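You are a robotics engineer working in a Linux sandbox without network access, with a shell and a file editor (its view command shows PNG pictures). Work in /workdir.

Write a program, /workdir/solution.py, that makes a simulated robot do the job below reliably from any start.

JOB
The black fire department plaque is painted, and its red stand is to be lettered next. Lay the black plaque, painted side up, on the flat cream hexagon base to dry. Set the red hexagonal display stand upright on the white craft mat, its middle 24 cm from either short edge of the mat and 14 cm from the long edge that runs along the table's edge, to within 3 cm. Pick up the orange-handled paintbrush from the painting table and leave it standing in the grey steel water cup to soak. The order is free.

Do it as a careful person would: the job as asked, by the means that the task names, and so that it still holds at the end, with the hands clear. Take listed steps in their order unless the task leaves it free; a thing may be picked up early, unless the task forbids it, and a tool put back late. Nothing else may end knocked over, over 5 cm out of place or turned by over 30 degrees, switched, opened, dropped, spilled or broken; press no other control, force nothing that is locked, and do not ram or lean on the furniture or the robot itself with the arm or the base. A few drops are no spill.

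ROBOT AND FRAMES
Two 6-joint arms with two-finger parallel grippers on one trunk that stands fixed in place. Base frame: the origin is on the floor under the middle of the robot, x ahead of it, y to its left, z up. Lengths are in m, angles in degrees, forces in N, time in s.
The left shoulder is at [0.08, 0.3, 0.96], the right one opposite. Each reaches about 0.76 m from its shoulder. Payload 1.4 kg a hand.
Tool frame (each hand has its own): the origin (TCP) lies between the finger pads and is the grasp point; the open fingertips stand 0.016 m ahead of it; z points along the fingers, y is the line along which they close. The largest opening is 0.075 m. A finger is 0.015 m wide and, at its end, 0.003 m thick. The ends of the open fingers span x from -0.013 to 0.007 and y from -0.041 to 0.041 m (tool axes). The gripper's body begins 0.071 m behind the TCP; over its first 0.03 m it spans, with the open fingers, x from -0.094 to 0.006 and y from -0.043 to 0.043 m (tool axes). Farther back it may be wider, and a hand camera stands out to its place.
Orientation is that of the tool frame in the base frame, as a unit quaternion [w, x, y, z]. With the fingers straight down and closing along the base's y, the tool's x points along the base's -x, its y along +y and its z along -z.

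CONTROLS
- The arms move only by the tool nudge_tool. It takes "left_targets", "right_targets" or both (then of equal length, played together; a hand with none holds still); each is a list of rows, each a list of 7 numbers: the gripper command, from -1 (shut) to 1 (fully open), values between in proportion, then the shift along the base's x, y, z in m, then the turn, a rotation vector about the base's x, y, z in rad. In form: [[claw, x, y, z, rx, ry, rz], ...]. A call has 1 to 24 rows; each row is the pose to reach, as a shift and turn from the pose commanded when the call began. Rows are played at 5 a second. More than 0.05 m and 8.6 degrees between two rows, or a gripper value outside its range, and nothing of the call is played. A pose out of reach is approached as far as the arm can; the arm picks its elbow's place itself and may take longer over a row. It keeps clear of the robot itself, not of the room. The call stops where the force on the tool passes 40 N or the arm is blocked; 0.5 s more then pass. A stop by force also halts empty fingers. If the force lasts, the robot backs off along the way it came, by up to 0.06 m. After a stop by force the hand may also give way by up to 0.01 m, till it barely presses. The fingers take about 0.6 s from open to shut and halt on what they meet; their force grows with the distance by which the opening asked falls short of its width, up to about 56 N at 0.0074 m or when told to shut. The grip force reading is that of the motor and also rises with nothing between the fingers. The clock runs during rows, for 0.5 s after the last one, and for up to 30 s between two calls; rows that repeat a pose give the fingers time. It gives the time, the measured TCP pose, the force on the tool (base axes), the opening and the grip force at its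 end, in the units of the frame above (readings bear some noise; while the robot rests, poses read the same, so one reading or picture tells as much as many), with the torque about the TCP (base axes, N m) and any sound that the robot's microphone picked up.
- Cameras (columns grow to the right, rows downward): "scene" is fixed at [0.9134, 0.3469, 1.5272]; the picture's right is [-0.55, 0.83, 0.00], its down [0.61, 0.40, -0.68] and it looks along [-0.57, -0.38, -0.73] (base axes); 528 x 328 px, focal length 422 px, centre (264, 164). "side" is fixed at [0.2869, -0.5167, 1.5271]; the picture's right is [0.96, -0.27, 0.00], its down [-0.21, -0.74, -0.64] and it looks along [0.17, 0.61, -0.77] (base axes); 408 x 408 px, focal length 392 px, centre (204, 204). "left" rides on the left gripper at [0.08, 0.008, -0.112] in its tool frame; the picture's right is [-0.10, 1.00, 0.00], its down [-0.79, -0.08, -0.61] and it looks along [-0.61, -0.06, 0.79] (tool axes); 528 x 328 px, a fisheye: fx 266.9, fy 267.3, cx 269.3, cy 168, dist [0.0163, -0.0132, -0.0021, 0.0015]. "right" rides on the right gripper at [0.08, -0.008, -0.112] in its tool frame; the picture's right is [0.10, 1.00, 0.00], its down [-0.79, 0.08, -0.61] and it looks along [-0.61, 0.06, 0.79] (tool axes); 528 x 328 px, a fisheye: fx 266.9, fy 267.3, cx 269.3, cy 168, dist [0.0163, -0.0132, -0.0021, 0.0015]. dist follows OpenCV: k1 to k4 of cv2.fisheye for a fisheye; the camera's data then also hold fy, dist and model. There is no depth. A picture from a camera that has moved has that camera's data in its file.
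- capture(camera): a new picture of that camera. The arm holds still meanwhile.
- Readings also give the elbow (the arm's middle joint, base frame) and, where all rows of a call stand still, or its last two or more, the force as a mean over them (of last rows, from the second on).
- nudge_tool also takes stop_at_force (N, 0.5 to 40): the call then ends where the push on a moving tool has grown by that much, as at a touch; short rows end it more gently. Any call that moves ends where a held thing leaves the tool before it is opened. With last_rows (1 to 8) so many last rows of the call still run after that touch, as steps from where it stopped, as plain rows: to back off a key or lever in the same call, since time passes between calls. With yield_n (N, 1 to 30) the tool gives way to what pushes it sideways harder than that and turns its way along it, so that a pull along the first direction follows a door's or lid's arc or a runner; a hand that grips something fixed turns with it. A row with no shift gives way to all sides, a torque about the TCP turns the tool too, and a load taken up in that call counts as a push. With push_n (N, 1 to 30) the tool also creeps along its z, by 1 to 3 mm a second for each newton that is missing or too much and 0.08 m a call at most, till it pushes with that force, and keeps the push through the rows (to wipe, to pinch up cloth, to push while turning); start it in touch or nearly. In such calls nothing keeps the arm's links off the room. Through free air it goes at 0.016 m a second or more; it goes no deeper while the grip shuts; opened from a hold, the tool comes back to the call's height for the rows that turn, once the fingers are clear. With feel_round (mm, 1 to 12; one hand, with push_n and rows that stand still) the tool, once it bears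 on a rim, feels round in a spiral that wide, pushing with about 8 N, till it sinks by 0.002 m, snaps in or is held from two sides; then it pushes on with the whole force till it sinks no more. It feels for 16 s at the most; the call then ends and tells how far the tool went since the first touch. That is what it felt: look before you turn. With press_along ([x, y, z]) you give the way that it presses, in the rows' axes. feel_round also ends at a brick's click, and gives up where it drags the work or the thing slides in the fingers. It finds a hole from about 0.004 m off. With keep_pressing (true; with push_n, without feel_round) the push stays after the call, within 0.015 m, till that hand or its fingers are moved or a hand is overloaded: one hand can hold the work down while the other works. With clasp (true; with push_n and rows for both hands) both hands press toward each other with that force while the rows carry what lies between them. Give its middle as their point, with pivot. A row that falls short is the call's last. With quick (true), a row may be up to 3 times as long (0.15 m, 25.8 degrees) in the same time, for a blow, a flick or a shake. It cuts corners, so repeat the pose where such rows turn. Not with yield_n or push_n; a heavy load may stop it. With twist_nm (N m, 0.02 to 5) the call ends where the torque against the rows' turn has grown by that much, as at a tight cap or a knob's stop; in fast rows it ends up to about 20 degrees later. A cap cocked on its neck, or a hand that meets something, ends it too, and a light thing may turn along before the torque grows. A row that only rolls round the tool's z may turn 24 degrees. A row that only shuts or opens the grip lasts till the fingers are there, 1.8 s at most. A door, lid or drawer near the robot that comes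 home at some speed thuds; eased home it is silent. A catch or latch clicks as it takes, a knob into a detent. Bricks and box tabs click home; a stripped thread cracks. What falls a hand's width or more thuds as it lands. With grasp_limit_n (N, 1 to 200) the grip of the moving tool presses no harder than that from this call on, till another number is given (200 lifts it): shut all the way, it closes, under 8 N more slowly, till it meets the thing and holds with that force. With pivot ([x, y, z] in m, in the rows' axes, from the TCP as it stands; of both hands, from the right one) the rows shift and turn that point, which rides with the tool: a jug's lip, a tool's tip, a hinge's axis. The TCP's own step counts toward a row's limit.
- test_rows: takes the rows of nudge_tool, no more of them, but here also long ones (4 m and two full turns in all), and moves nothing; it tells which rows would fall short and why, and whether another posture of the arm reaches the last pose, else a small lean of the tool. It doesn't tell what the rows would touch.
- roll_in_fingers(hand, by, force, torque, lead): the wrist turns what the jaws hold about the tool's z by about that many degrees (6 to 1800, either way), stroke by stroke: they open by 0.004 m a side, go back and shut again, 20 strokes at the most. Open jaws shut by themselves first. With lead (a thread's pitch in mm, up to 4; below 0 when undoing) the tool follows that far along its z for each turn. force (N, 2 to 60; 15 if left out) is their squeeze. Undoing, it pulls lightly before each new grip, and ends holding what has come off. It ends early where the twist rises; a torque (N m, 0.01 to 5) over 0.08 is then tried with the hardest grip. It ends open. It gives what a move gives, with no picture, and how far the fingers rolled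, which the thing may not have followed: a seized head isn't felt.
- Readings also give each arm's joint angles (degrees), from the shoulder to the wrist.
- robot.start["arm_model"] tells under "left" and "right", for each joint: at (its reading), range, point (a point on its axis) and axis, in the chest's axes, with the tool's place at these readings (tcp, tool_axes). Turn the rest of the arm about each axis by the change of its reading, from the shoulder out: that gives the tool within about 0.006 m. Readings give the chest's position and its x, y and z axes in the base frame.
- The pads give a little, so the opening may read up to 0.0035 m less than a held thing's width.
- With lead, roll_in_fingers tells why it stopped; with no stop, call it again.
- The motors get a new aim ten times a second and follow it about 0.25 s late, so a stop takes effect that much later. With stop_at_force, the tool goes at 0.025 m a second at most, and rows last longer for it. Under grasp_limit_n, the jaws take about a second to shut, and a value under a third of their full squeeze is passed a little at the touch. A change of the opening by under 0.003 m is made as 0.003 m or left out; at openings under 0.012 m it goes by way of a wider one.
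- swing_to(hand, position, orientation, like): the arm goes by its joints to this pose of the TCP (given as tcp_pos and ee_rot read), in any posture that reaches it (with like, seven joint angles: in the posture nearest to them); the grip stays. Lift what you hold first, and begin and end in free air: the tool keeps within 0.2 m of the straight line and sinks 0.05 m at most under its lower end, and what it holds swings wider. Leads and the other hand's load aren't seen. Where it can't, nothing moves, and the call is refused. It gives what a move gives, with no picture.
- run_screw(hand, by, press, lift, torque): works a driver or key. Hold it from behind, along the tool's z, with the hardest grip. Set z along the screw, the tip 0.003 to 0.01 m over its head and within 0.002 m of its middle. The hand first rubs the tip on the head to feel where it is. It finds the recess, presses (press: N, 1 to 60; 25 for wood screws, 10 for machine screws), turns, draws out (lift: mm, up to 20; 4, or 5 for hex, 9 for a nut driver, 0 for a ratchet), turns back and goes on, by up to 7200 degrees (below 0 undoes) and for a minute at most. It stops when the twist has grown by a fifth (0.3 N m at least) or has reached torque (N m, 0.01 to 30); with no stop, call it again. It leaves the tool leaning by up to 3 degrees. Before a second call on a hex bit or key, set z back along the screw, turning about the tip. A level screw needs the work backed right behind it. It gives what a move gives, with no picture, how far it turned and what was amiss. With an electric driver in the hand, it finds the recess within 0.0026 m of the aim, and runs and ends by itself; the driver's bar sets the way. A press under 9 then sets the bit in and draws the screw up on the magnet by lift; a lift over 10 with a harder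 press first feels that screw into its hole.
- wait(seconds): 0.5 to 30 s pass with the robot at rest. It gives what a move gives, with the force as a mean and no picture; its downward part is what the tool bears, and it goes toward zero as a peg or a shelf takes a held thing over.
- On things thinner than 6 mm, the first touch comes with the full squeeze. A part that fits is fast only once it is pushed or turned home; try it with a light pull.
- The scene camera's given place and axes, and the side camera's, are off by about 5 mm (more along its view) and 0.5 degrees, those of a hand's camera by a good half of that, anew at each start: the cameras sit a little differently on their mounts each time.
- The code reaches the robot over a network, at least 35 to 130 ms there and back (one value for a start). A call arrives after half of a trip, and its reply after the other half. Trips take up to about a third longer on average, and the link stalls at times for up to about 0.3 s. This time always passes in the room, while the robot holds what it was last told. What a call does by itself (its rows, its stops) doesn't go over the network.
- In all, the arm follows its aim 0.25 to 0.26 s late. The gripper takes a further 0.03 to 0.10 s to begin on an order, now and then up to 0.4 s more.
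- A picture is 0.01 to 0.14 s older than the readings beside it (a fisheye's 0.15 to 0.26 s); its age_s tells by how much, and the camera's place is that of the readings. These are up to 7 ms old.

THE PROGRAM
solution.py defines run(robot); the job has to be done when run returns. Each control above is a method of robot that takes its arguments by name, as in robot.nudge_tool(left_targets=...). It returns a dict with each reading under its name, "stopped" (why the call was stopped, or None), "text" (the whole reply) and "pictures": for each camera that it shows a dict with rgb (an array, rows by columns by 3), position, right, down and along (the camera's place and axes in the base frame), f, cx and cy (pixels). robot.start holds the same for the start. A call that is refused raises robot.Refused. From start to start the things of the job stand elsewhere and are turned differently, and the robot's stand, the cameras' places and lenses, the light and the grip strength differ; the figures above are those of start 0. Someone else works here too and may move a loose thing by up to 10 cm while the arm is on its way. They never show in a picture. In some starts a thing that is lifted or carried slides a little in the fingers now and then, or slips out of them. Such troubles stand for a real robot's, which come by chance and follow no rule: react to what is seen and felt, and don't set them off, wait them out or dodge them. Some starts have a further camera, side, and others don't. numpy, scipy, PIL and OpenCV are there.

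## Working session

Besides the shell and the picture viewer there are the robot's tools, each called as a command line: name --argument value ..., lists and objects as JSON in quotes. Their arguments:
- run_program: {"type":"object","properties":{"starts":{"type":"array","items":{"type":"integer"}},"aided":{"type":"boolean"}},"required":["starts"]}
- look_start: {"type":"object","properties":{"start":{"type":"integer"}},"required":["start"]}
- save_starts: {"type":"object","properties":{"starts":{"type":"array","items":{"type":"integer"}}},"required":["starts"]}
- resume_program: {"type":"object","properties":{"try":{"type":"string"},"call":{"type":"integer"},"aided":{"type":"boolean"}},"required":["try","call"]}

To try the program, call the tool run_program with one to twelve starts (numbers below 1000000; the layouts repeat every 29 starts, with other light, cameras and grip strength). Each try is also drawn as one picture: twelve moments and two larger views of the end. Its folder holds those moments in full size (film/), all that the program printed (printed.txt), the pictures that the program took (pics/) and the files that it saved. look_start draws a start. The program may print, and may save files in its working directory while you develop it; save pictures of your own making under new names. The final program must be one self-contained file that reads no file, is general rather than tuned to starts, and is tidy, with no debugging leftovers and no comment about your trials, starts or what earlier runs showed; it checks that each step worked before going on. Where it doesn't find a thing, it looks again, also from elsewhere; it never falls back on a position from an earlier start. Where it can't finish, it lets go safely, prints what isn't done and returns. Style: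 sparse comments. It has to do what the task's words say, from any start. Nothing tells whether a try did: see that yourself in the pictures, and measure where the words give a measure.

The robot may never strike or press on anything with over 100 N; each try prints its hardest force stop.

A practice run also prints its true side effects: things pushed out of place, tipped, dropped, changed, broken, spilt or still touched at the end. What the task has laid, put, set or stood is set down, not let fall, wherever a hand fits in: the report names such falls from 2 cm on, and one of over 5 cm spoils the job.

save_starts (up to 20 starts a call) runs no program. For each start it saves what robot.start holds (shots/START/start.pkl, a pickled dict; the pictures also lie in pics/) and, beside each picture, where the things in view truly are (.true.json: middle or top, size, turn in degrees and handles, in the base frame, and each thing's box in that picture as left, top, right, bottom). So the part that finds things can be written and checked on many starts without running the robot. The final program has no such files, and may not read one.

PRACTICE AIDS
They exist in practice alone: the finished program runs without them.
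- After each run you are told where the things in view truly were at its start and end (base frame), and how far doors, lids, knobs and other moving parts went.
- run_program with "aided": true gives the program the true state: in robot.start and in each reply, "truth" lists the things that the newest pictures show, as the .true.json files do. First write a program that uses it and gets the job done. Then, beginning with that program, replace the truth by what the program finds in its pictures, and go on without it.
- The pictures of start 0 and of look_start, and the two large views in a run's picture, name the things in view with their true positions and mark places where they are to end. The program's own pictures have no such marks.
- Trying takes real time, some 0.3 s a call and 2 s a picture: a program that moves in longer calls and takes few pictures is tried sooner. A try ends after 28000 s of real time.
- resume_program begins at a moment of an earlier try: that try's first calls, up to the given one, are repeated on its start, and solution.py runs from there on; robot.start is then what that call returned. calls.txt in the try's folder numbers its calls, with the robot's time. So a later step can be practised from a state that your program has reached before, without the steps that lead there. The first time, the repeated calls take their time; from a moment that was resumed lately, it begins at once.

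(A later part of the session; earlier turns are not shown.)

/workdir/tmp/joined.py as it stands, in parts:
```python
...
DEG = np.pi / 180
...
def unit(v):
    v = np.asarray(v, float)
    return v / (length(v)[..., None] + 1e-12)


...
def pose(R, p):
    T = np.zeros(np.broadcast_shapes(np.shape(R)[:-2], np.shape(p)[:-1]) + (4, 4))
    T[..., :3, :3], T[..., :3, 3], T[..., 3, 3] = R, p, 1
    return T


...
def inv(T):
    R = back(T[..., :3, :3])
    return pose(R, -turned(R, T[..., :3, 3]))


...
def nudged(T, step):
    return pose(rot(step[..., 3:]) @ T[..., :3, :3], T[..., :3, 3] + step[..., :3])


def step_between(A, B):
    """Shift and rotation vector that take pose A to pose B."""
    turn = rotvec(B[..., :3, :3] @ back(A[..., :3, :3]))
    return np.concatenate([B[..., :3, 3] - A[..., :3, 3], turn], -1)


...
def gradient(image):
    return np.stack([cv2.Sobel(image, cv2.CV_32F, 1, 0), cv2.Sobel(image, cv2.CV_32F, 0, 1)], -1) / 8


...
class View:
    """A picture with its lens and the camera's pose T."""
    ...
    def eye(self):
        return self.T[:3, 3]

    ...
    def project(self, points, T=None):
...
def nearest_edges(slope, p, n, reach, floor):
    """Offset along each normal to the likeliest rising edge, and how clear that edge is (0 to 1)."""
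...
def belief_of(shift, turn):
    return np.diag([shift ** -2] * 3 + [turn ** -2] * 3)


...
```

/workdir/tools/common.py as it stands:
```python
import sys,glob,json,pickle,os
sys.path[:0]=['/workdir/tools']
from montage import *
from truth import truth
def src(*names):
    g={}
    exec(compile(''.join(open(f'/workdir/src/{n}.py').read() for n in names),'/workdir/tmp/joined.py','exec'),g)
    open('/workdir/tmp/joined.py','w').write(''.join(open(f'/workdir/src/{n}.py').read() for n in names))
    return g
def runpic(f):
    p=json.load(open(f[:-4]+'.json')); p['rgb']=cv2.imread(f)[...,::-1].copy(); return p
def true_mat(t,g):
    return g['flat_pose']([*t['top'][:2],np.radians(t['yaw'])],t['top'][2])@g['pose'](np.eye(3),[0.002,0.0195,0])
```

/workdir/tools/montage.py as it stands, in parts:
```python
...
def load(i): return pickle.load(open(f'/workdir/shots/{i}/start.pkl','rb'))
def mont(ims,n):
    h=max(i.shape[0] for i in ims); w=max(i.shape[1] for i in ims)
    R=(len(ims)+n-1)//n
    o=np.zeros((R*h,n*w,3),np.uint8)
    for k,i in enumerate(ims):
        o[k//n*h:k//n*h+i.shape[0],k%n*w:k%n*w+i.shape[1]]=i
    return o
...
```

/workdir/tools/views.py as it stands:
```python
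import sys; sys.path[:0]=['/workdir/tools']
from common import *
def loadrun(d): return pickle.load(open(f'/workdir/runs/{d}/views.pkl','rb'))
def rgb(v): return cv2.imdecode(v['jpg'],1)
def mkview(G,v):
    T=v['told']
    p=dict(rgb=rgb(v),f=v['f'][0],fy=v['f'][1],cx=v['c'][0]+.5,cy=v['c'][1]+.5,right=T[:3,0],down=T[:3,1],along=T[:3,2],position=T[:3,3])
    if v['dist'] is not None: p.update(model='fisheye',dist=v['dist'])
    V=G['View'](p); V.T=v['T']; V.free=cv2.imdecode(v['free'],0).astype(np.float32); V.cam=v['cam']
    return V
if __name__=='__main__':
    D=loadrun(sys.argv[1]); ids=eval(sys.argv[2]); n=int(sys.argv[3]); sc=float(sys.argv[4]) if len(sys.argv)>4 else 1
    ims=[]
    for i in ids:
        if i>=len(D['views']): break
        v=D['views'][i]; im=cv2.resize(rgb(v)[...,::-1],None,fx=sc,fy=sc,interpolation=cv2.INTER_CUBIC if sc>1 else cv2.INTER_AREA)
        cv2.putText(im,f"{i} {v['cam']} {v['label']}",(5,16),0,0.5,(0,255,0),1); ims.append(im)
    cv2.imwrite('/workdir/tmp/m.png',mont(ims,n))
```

View /workdir/tmp/m.png

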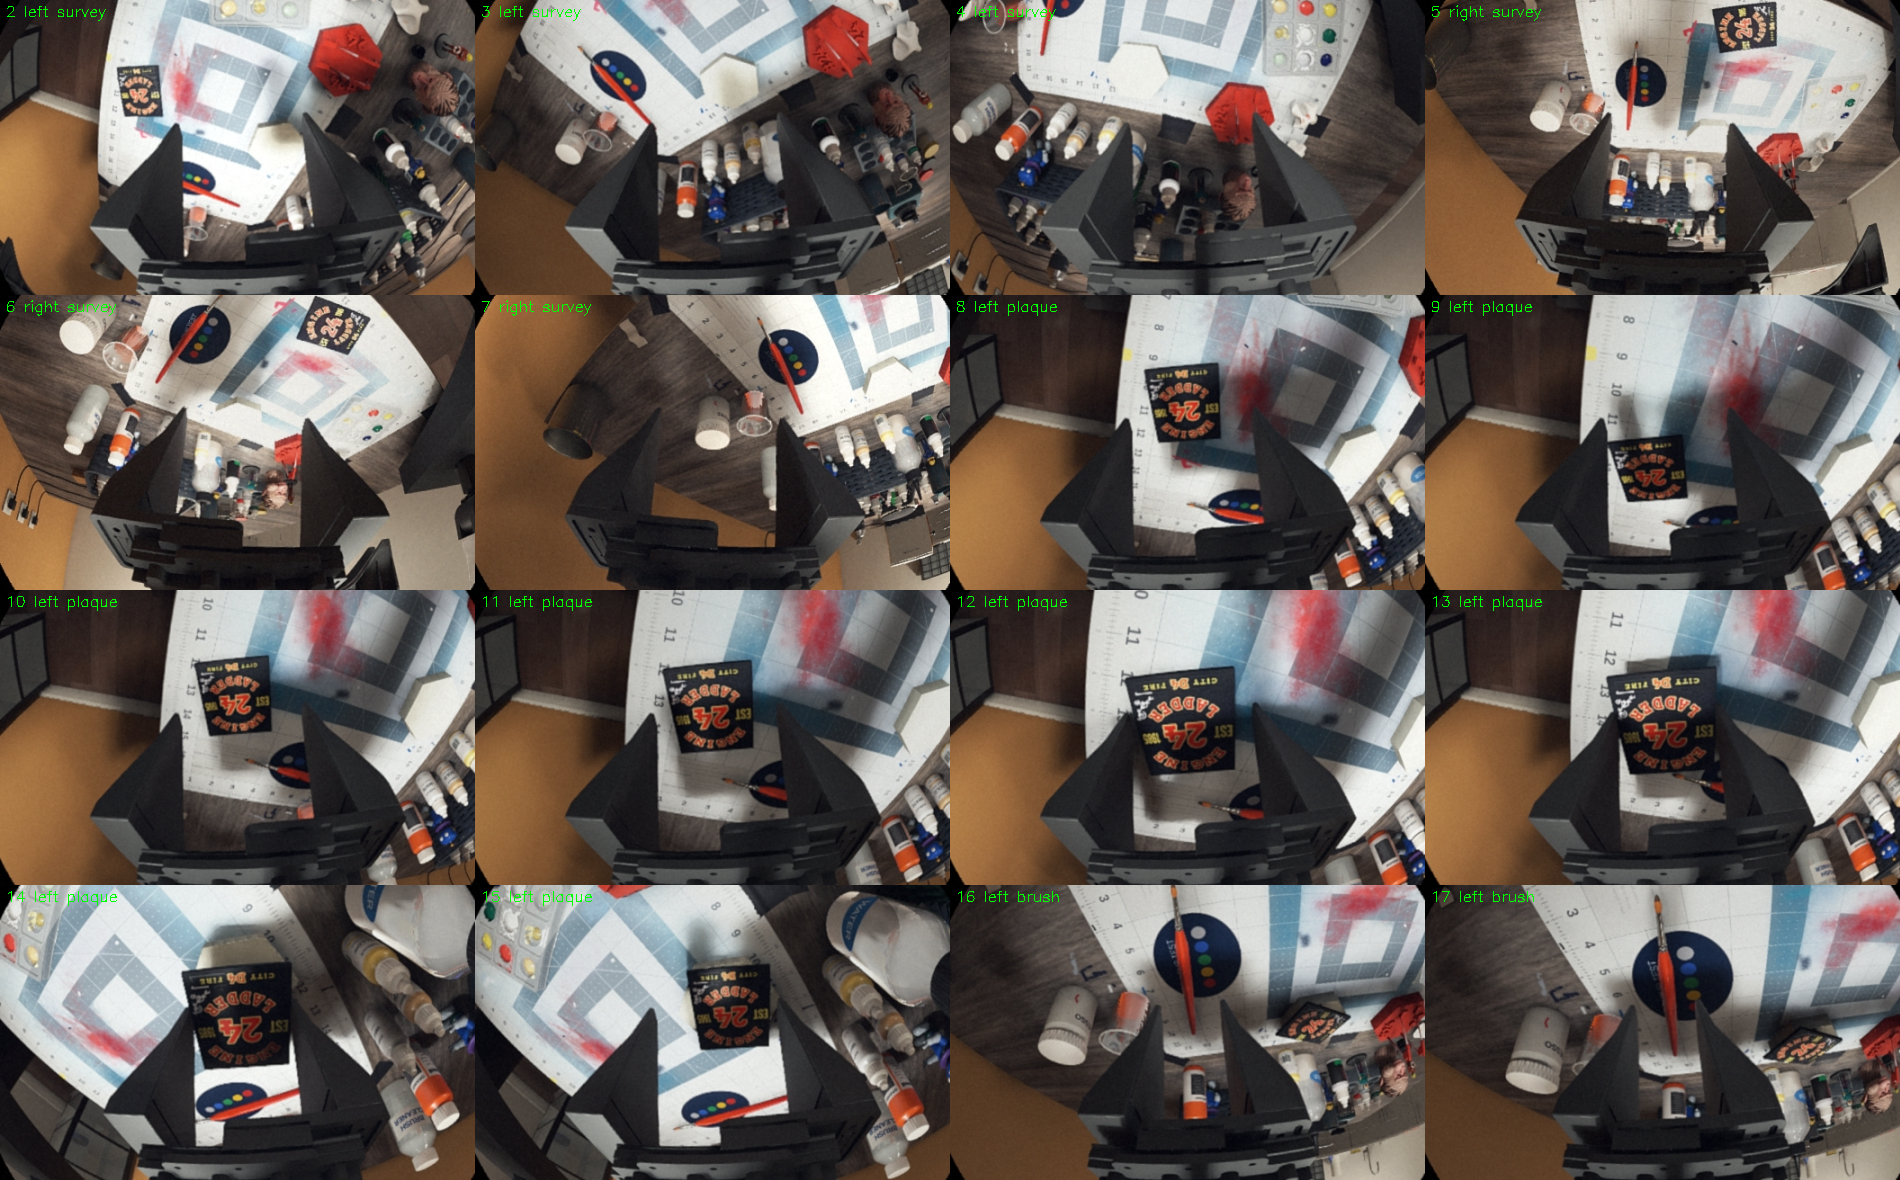

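```bash
cd /workdir && cat > tools/fing.py <<'EOF'
import sys; sys.path[:0]=['/workdir/tools']
from views import *
G=src('kin','cam','mat','arm'); globals().update({k:v for k,v in G.items() if not k.startswith('__')})
def start_view(i,side):
    s=load(i); V=View(s['pictures'][side])
    w,x,y,z=s[side+'_ee_rot']; R=pose(Rotation.from_quat([x,y,z,w]).as_matrix(),np.array(s[side+'_tcp_pos']))
    V.T=inv(R)@V.told; V.o=s[side+'_opening']/2
    return V
if __name__=='__main__':
    ims=[]
    for i in [0,1,2,3,4,5]:
      for side in ['left','right']:
        V=start_view(i,side); o=V.o
        im=np.clip(255*(V.rgb[...,::-1]/255)**0.6,0,255).astype(np.uint8)
        im=cv2.resize(im,None,fx=2,fy=2,interpolation=cv2.INTER_CUBIC)
        for s in (1,-1):
            P=np.array([[0.006,o+0.026,-0.066],[0.005,o+0.003,0.016],[0.005,o,0.016],[-0.006,o,0.016],[-0.094,o,-0.071]])*[1,s,1]
            for a,b in zip(P[:-1],P[1:]):
                for p in V.project(a+(b-a)*np.linspace(0,1,8)[:,None]): cv2.circle(im,tuple(np.round((p+.5)*2-.5).astype(int)),1,(0,255,0),-1)
        ims.append(im[200:560,200:900])
    cv2.imwrite('tmp/m.png',mont(ims,3))
EOF
python tools/fing.py
```

```text
(no output)
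```

View /workdir/tmp/m.png

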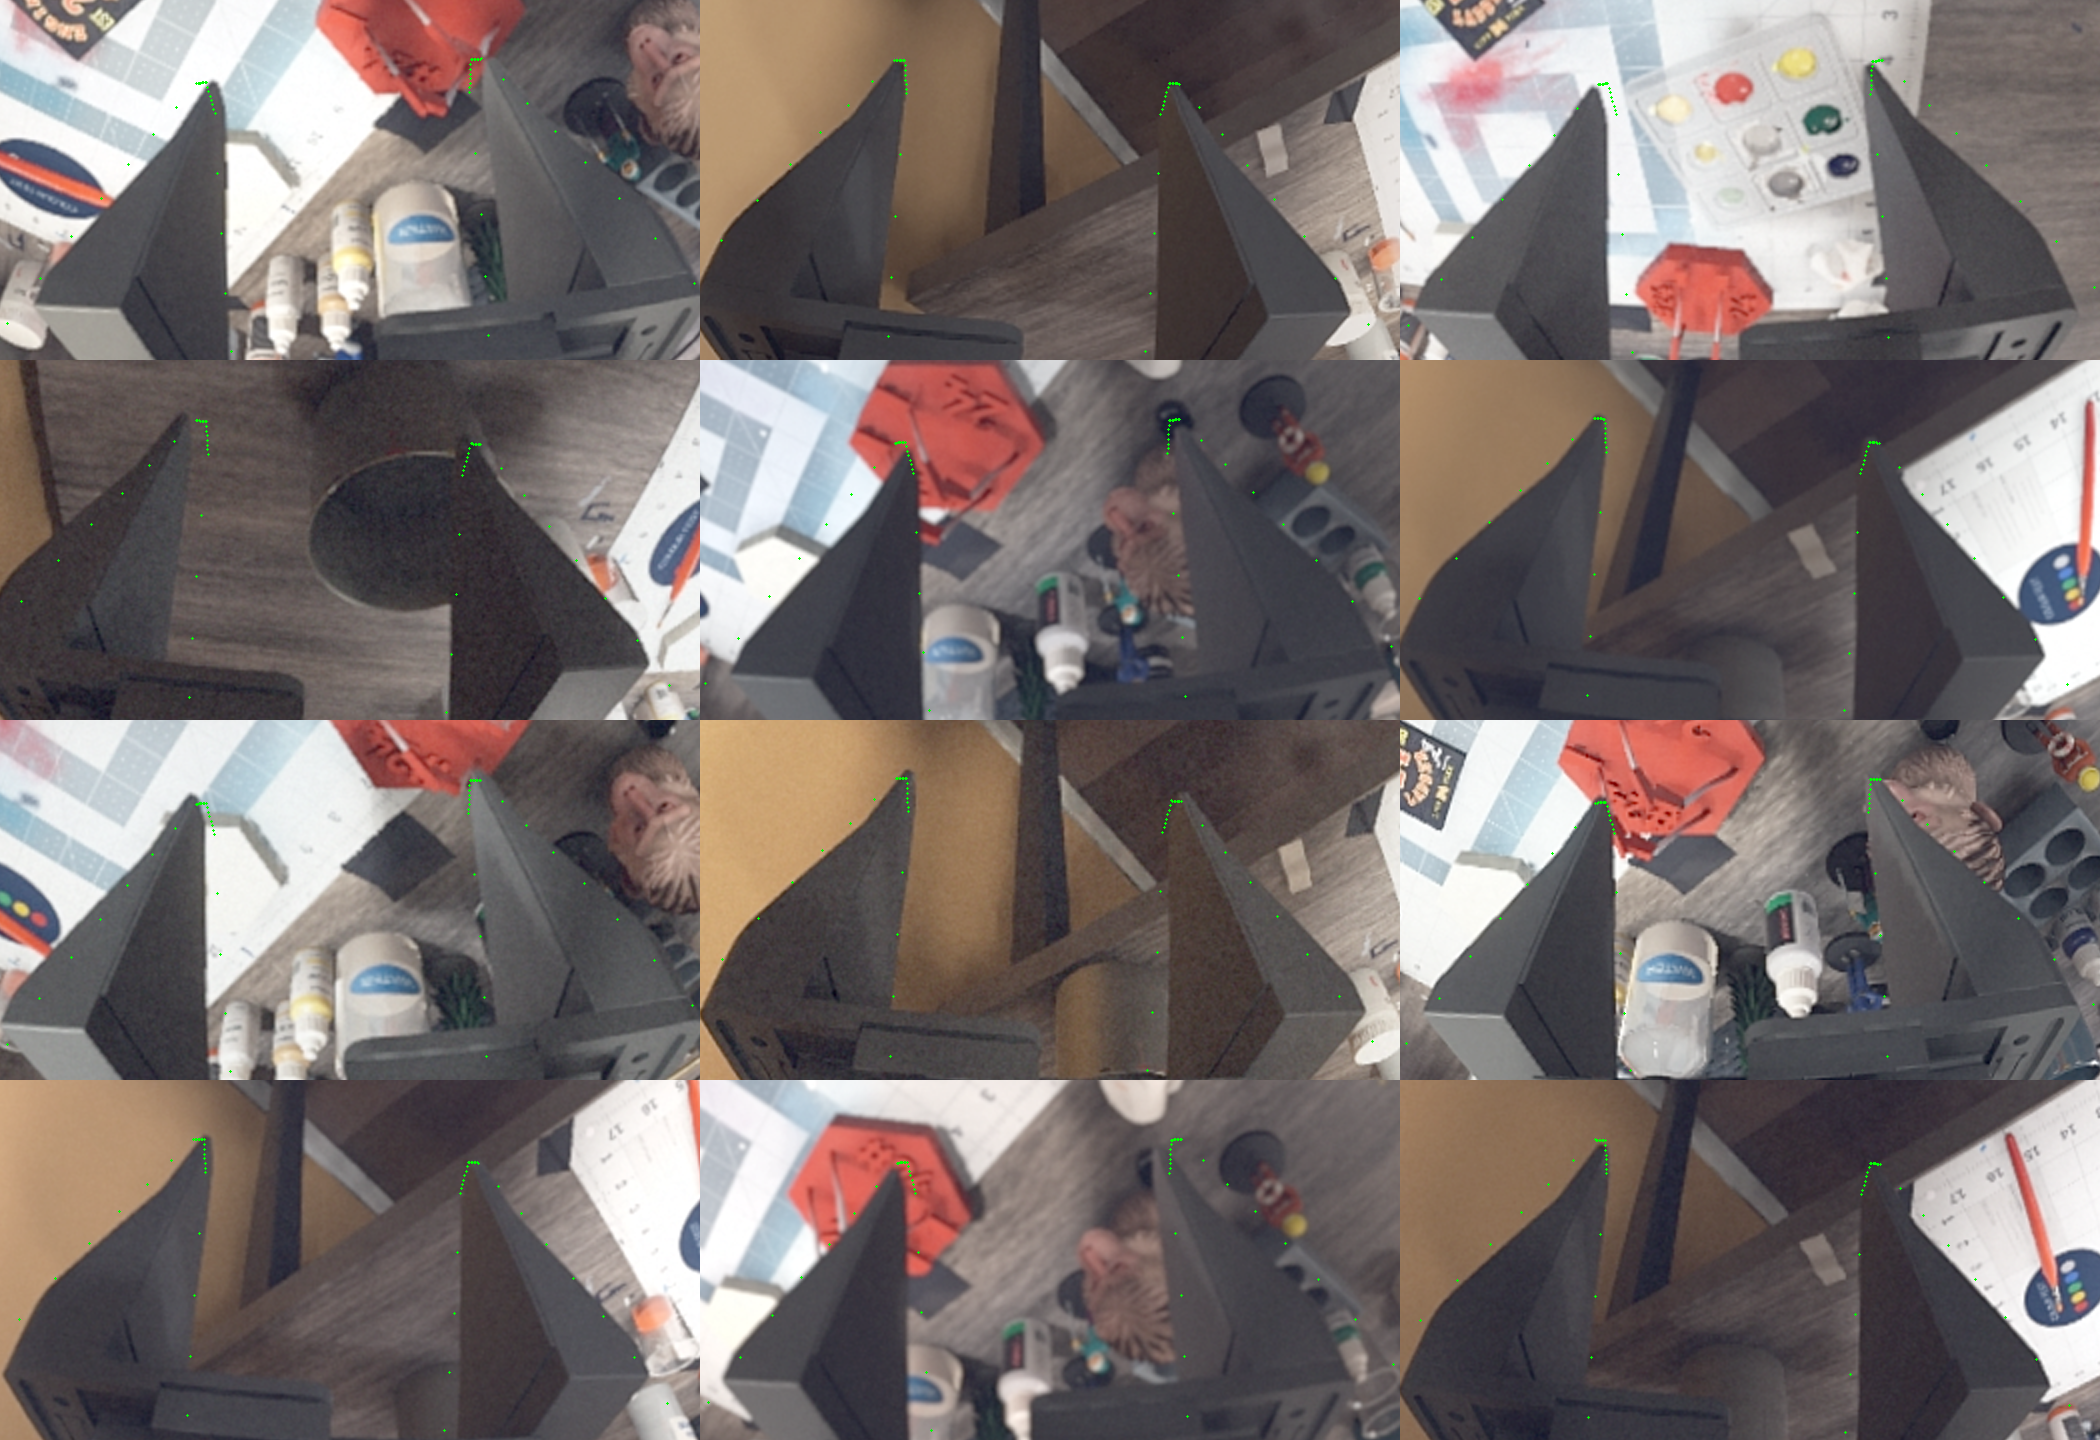

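```bash
cd /workdir && cat > tools/fing2.py <<'EOF'
import sys; sys.path[:0]=['/workdir/tools']
from fing import *
np.set_printoptions(precision=2,suppress=True,linewidth=200)
Vs=[start_view(i,s) for i in range(40) for s in ('left','right')]
zo=np.array([0.014,0.010,0.005,0,-0.005,-0.01,-0.015,-0.02,-0.025,-0.03,-0.035,-0.04,-0.045,-0.05])
yo=0.003+(0.016-zo)/0.082*0.023
zi=np.array([0.016,0.016,0.016,0.012,0.006,0,-0.01,-0.02,-0.03,-0.04])
xi=np.r_[0.003,0,-0.003,-0.006-(0.016-zi[3:])/0.087*0.088]
def edges(o,yo,dyi):
    outer=np.column_stack([0*zo+0.006,o+yo,zo])[::-1]; inner=np.column_stack([xi,o+dyi,zi])
    P=np.vstack([outer,inner]); t=np.vstack([np.gradient(outer,axis=0),np.gradient(inner,axis=0)])
    return np.vstack([P,P*[1,-1,1]]),unit(np.vstack([t,-t*[1,-1,1]]))
def fit(V,P,t,reaches,T):
    belief=belief_of(0.003,0.3*DEG)
    for reach in reaches:
        p=V.project(P,T); tt=unit(V.project(P+1e-3*t,T)-p); n=np.stack([-tt[:,1],tt[:,0]],-1)*SG
        off,clear=nearest_edges(V.coarse if reach>4 else V.fine,p,n,reach,0.03)
        J=((V.project(P,nudged(T,np.eye(6)*1e-4))-p)*n).sum(-1).T/1e-4
        pull,step,scale=belief@step_between(T,V.T),np.zeros(6),max(0.7,reach/3)
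        for _ in range(4):
            w=(clear/(1+((off-J@step)/scale)**2)/(2*scale))**2
            step=np.linalg.solve(J.T@(J*w[:,None])+belief,J.T@(w*off)+pull)
        T=nudged(T,step)
    Jy=((V.project(P+[0,1e-4,0]*np.sign(P[:,1:2]),T)-V.project(P,T))*n).sum(-1)/1e-4
    return T,off-J@step,clear,Jy,off
V=Vs[0]; P,t=edges(V.o,yo,0*zi); p=V.project(P); tt=unit(V.project(P+1e-3*t)-p); n=np.stack([-tt[:,1],tt[:,0]],-1)
SG=1 if n[3,0]*np.sign(P[3,1])>0 else -1
print('SG',SG)
dyi=0*zi
for it in range(8):
    R=[fit(V,*edges(V.o,yo,dyi),[12,9,6,4,3,3],V.T) for V in Vs]
    E=np.array([step_between(V.T,r[0]) for V,r in zip(Vs,R)])
    good=np.array([(r[2]*np.exp(-.5*r[1]**2)).mean() for r in R])
    res=np.array([r[1]/r[3] for r in R]).reshape(-1,2,len(zo)+len(zi)); cl=np.array([r[2] for r in R]).reshape(res.shape)
    d=np.array([np.median(res[...,k][cl[...,k]>0.5]) for k in range(res.shape[-1])])
    ok=good>0.3
    Em=E.copy(); Em[1::2]*=[1,-1,1,-1,1,-1]
    print(it,'good',np.percentile(good,[10,50,90]),'mean',Em[ok].mean(0)*[1e3,1e3,1e3,57,57,57],'sd',Em[ok].std(0)*[1e3,1e3,1e3,57,57,57])
    yo=yo+d[:len(zo)][::-1]; dyi=dyi+d[len(zo):]
print('zo',zo*1e3,'\nyo',yo*1e3,'\nxi',xi*1e3,'\ndyi',dyi*1e3)
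ims=[]
for V,r in list(zip(Vs,R))[:12]:
    im=np.clip(255*(V.rgb[...,::-1]/255)**0.6,0,255).astype(np.uint8); im=cv2.resize(im,None,fx=2,fy=2,interpolation=cv2.INTER_CUBIC)
    for p in V.project(edges(V.o,yo,dyi)[0],r[0]): cv2.circle(im,tuple(np.round((p+.5)*2-.5).astype(int)),1,(0,255,0),-1)
    ims.append(im[220:540,200:860])
cv2.imwrite('tmp/m.png',mont(ims[:6],3))
EOF
python tools/fing2.py
```

```text
SG 1
0 good [0.18 0.25 0.33] mean [ 0.4   0.68  0.4  -0.02  0.02 -0.01] sd [0.91 1.17 0.45 0.03 0.02 0.02]
1 good [0.24 0.39 0.52] mean [ 0.62  0.06  0.68 -0.    0.03 -0.  ] sd [1.69 1.43 0.69 0.03 0.04 0.03]
2 good [0.29 0.51 0.63] mean [ 0.78  0.11  0.66 -0.    0.03 -0.  ] sd [1.9  1.48 0.9  0.04 0.04 0.03]
3 good [0.32 0.55 0.66] mean [ 0.81  0.17  0.57  0.    0.02 -0.01] sd [1.9  1.46 0.94 0.04 0.04 0.03]
4 good [0.32 0.55 0.66] mean [ 0.83  0.13  0.55  0.    0.02 -0.01] sd [1.89 1.47 0.96 0.04 0.04 0.03]
5 good [0.32 0.55 0.66] mean [ 0.83  0.13  0.5   0.    0.02 -0.01] sd [1.88 1.47 0.96 0.04 0.04 0.03]
6 good [0.32 0.55 0.66] mean [ 0.82  0.12  0.48  0.    0.02 -0.01] sd [1.89 1.48 0.94 0.04 0.04 0.03]
7 good [0.32 0.56 0.66] mean [ 0.81  0.12  0.45  0.    0.02 -0.01] sd [1.89 1.48 0.93 0.04 0.04 0.03]
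zo [ 14.  10.   5.   0.  -5. -10. -15. -20. -25. -30. -35. -40. -45. -50.] 
yo [ 3.8   4.53  5.4   6.29  7.16  8.35 10.33 12.44 14.5  16.6  18.68 20.77 22.78 24.81] 
xi [  3.     0.    -3.   -10.05 -16.11 -22.18 -32.3  -42.41 -52.53 -62.64] 
dyi [0.18 0.07 0.15 0.61 0.73 1.07 1.9  2.84 0.76 1.55]
```

View /workdir/tmp/m.png

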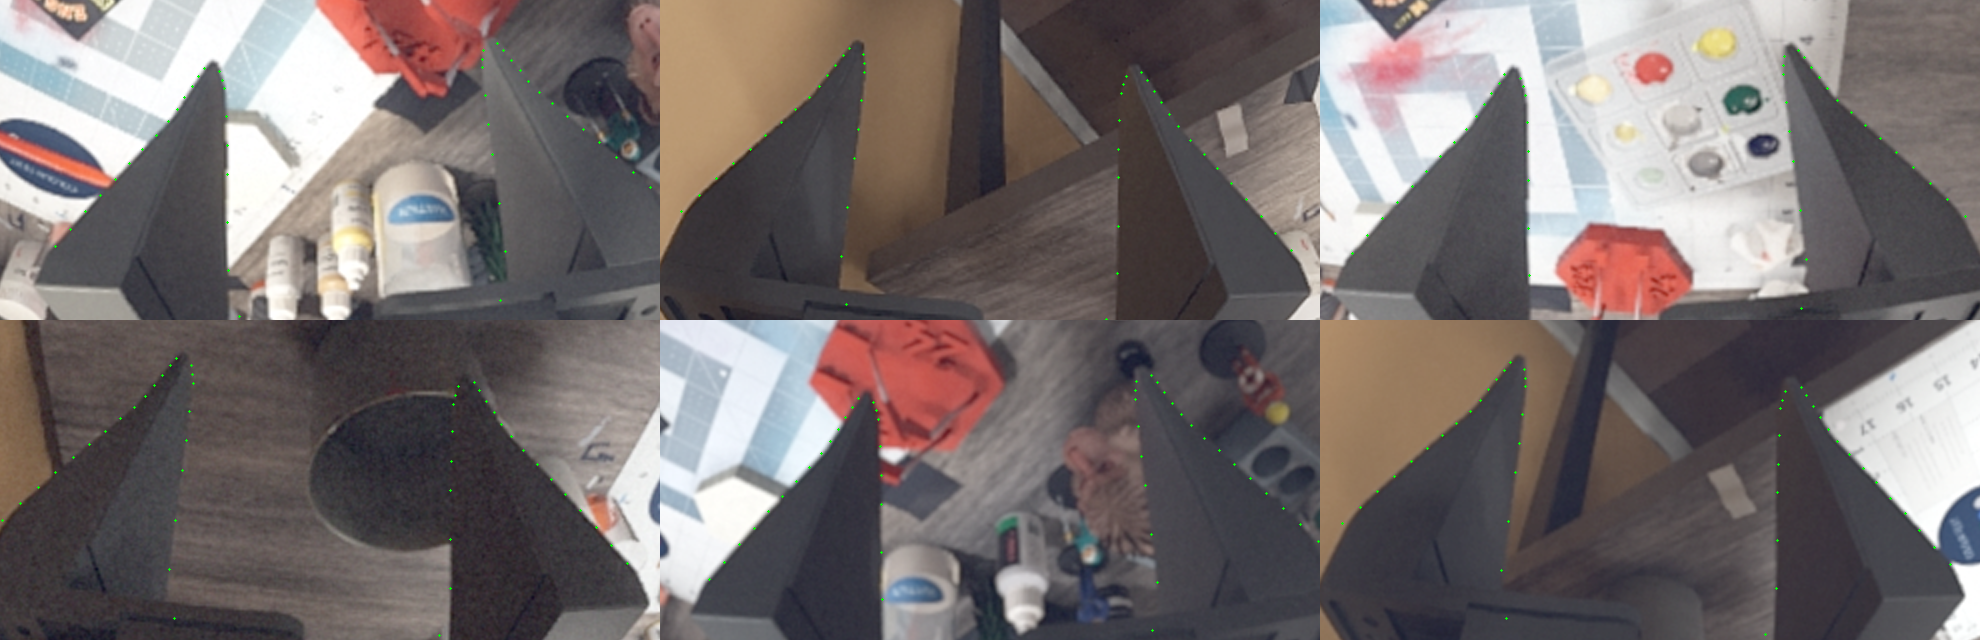

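```bash
cd /workdir && cat > tools/cupviews.py <<'EOF'
import sys; sys.path[:0]=['/workdir/tools']
from views import *
ims=[]
for d in sys.argv[1:]:
    D=loadrun(d); V=D['views']
    k=[i for i,v in enumerate(V) if v['truth']['brush'][3]>0.12][0]
    for i in [k,k+1,k+2,k+3,k+5]:
        v=V[i]; im=rgb(v)[...,::-1].copy()[:328,:420 if v['cam'] in('side',) else 528]
        im=cv2.resize(im,None,fx=.75,fy=.75,interpolation=cv2.INTER_AREA)
        cv2.putText(im,f"{d[-2:]} {i} {v['cam']}",(5,16),0,0.5,(0,255,0),1); ims.append(im)
cv2.imwrite('tmp/m.png',mont(ims,5))
EOF
python tools/cupviews.py 007_start0 007_start1 007_start2 007_start3
```

```text
(no output)
```

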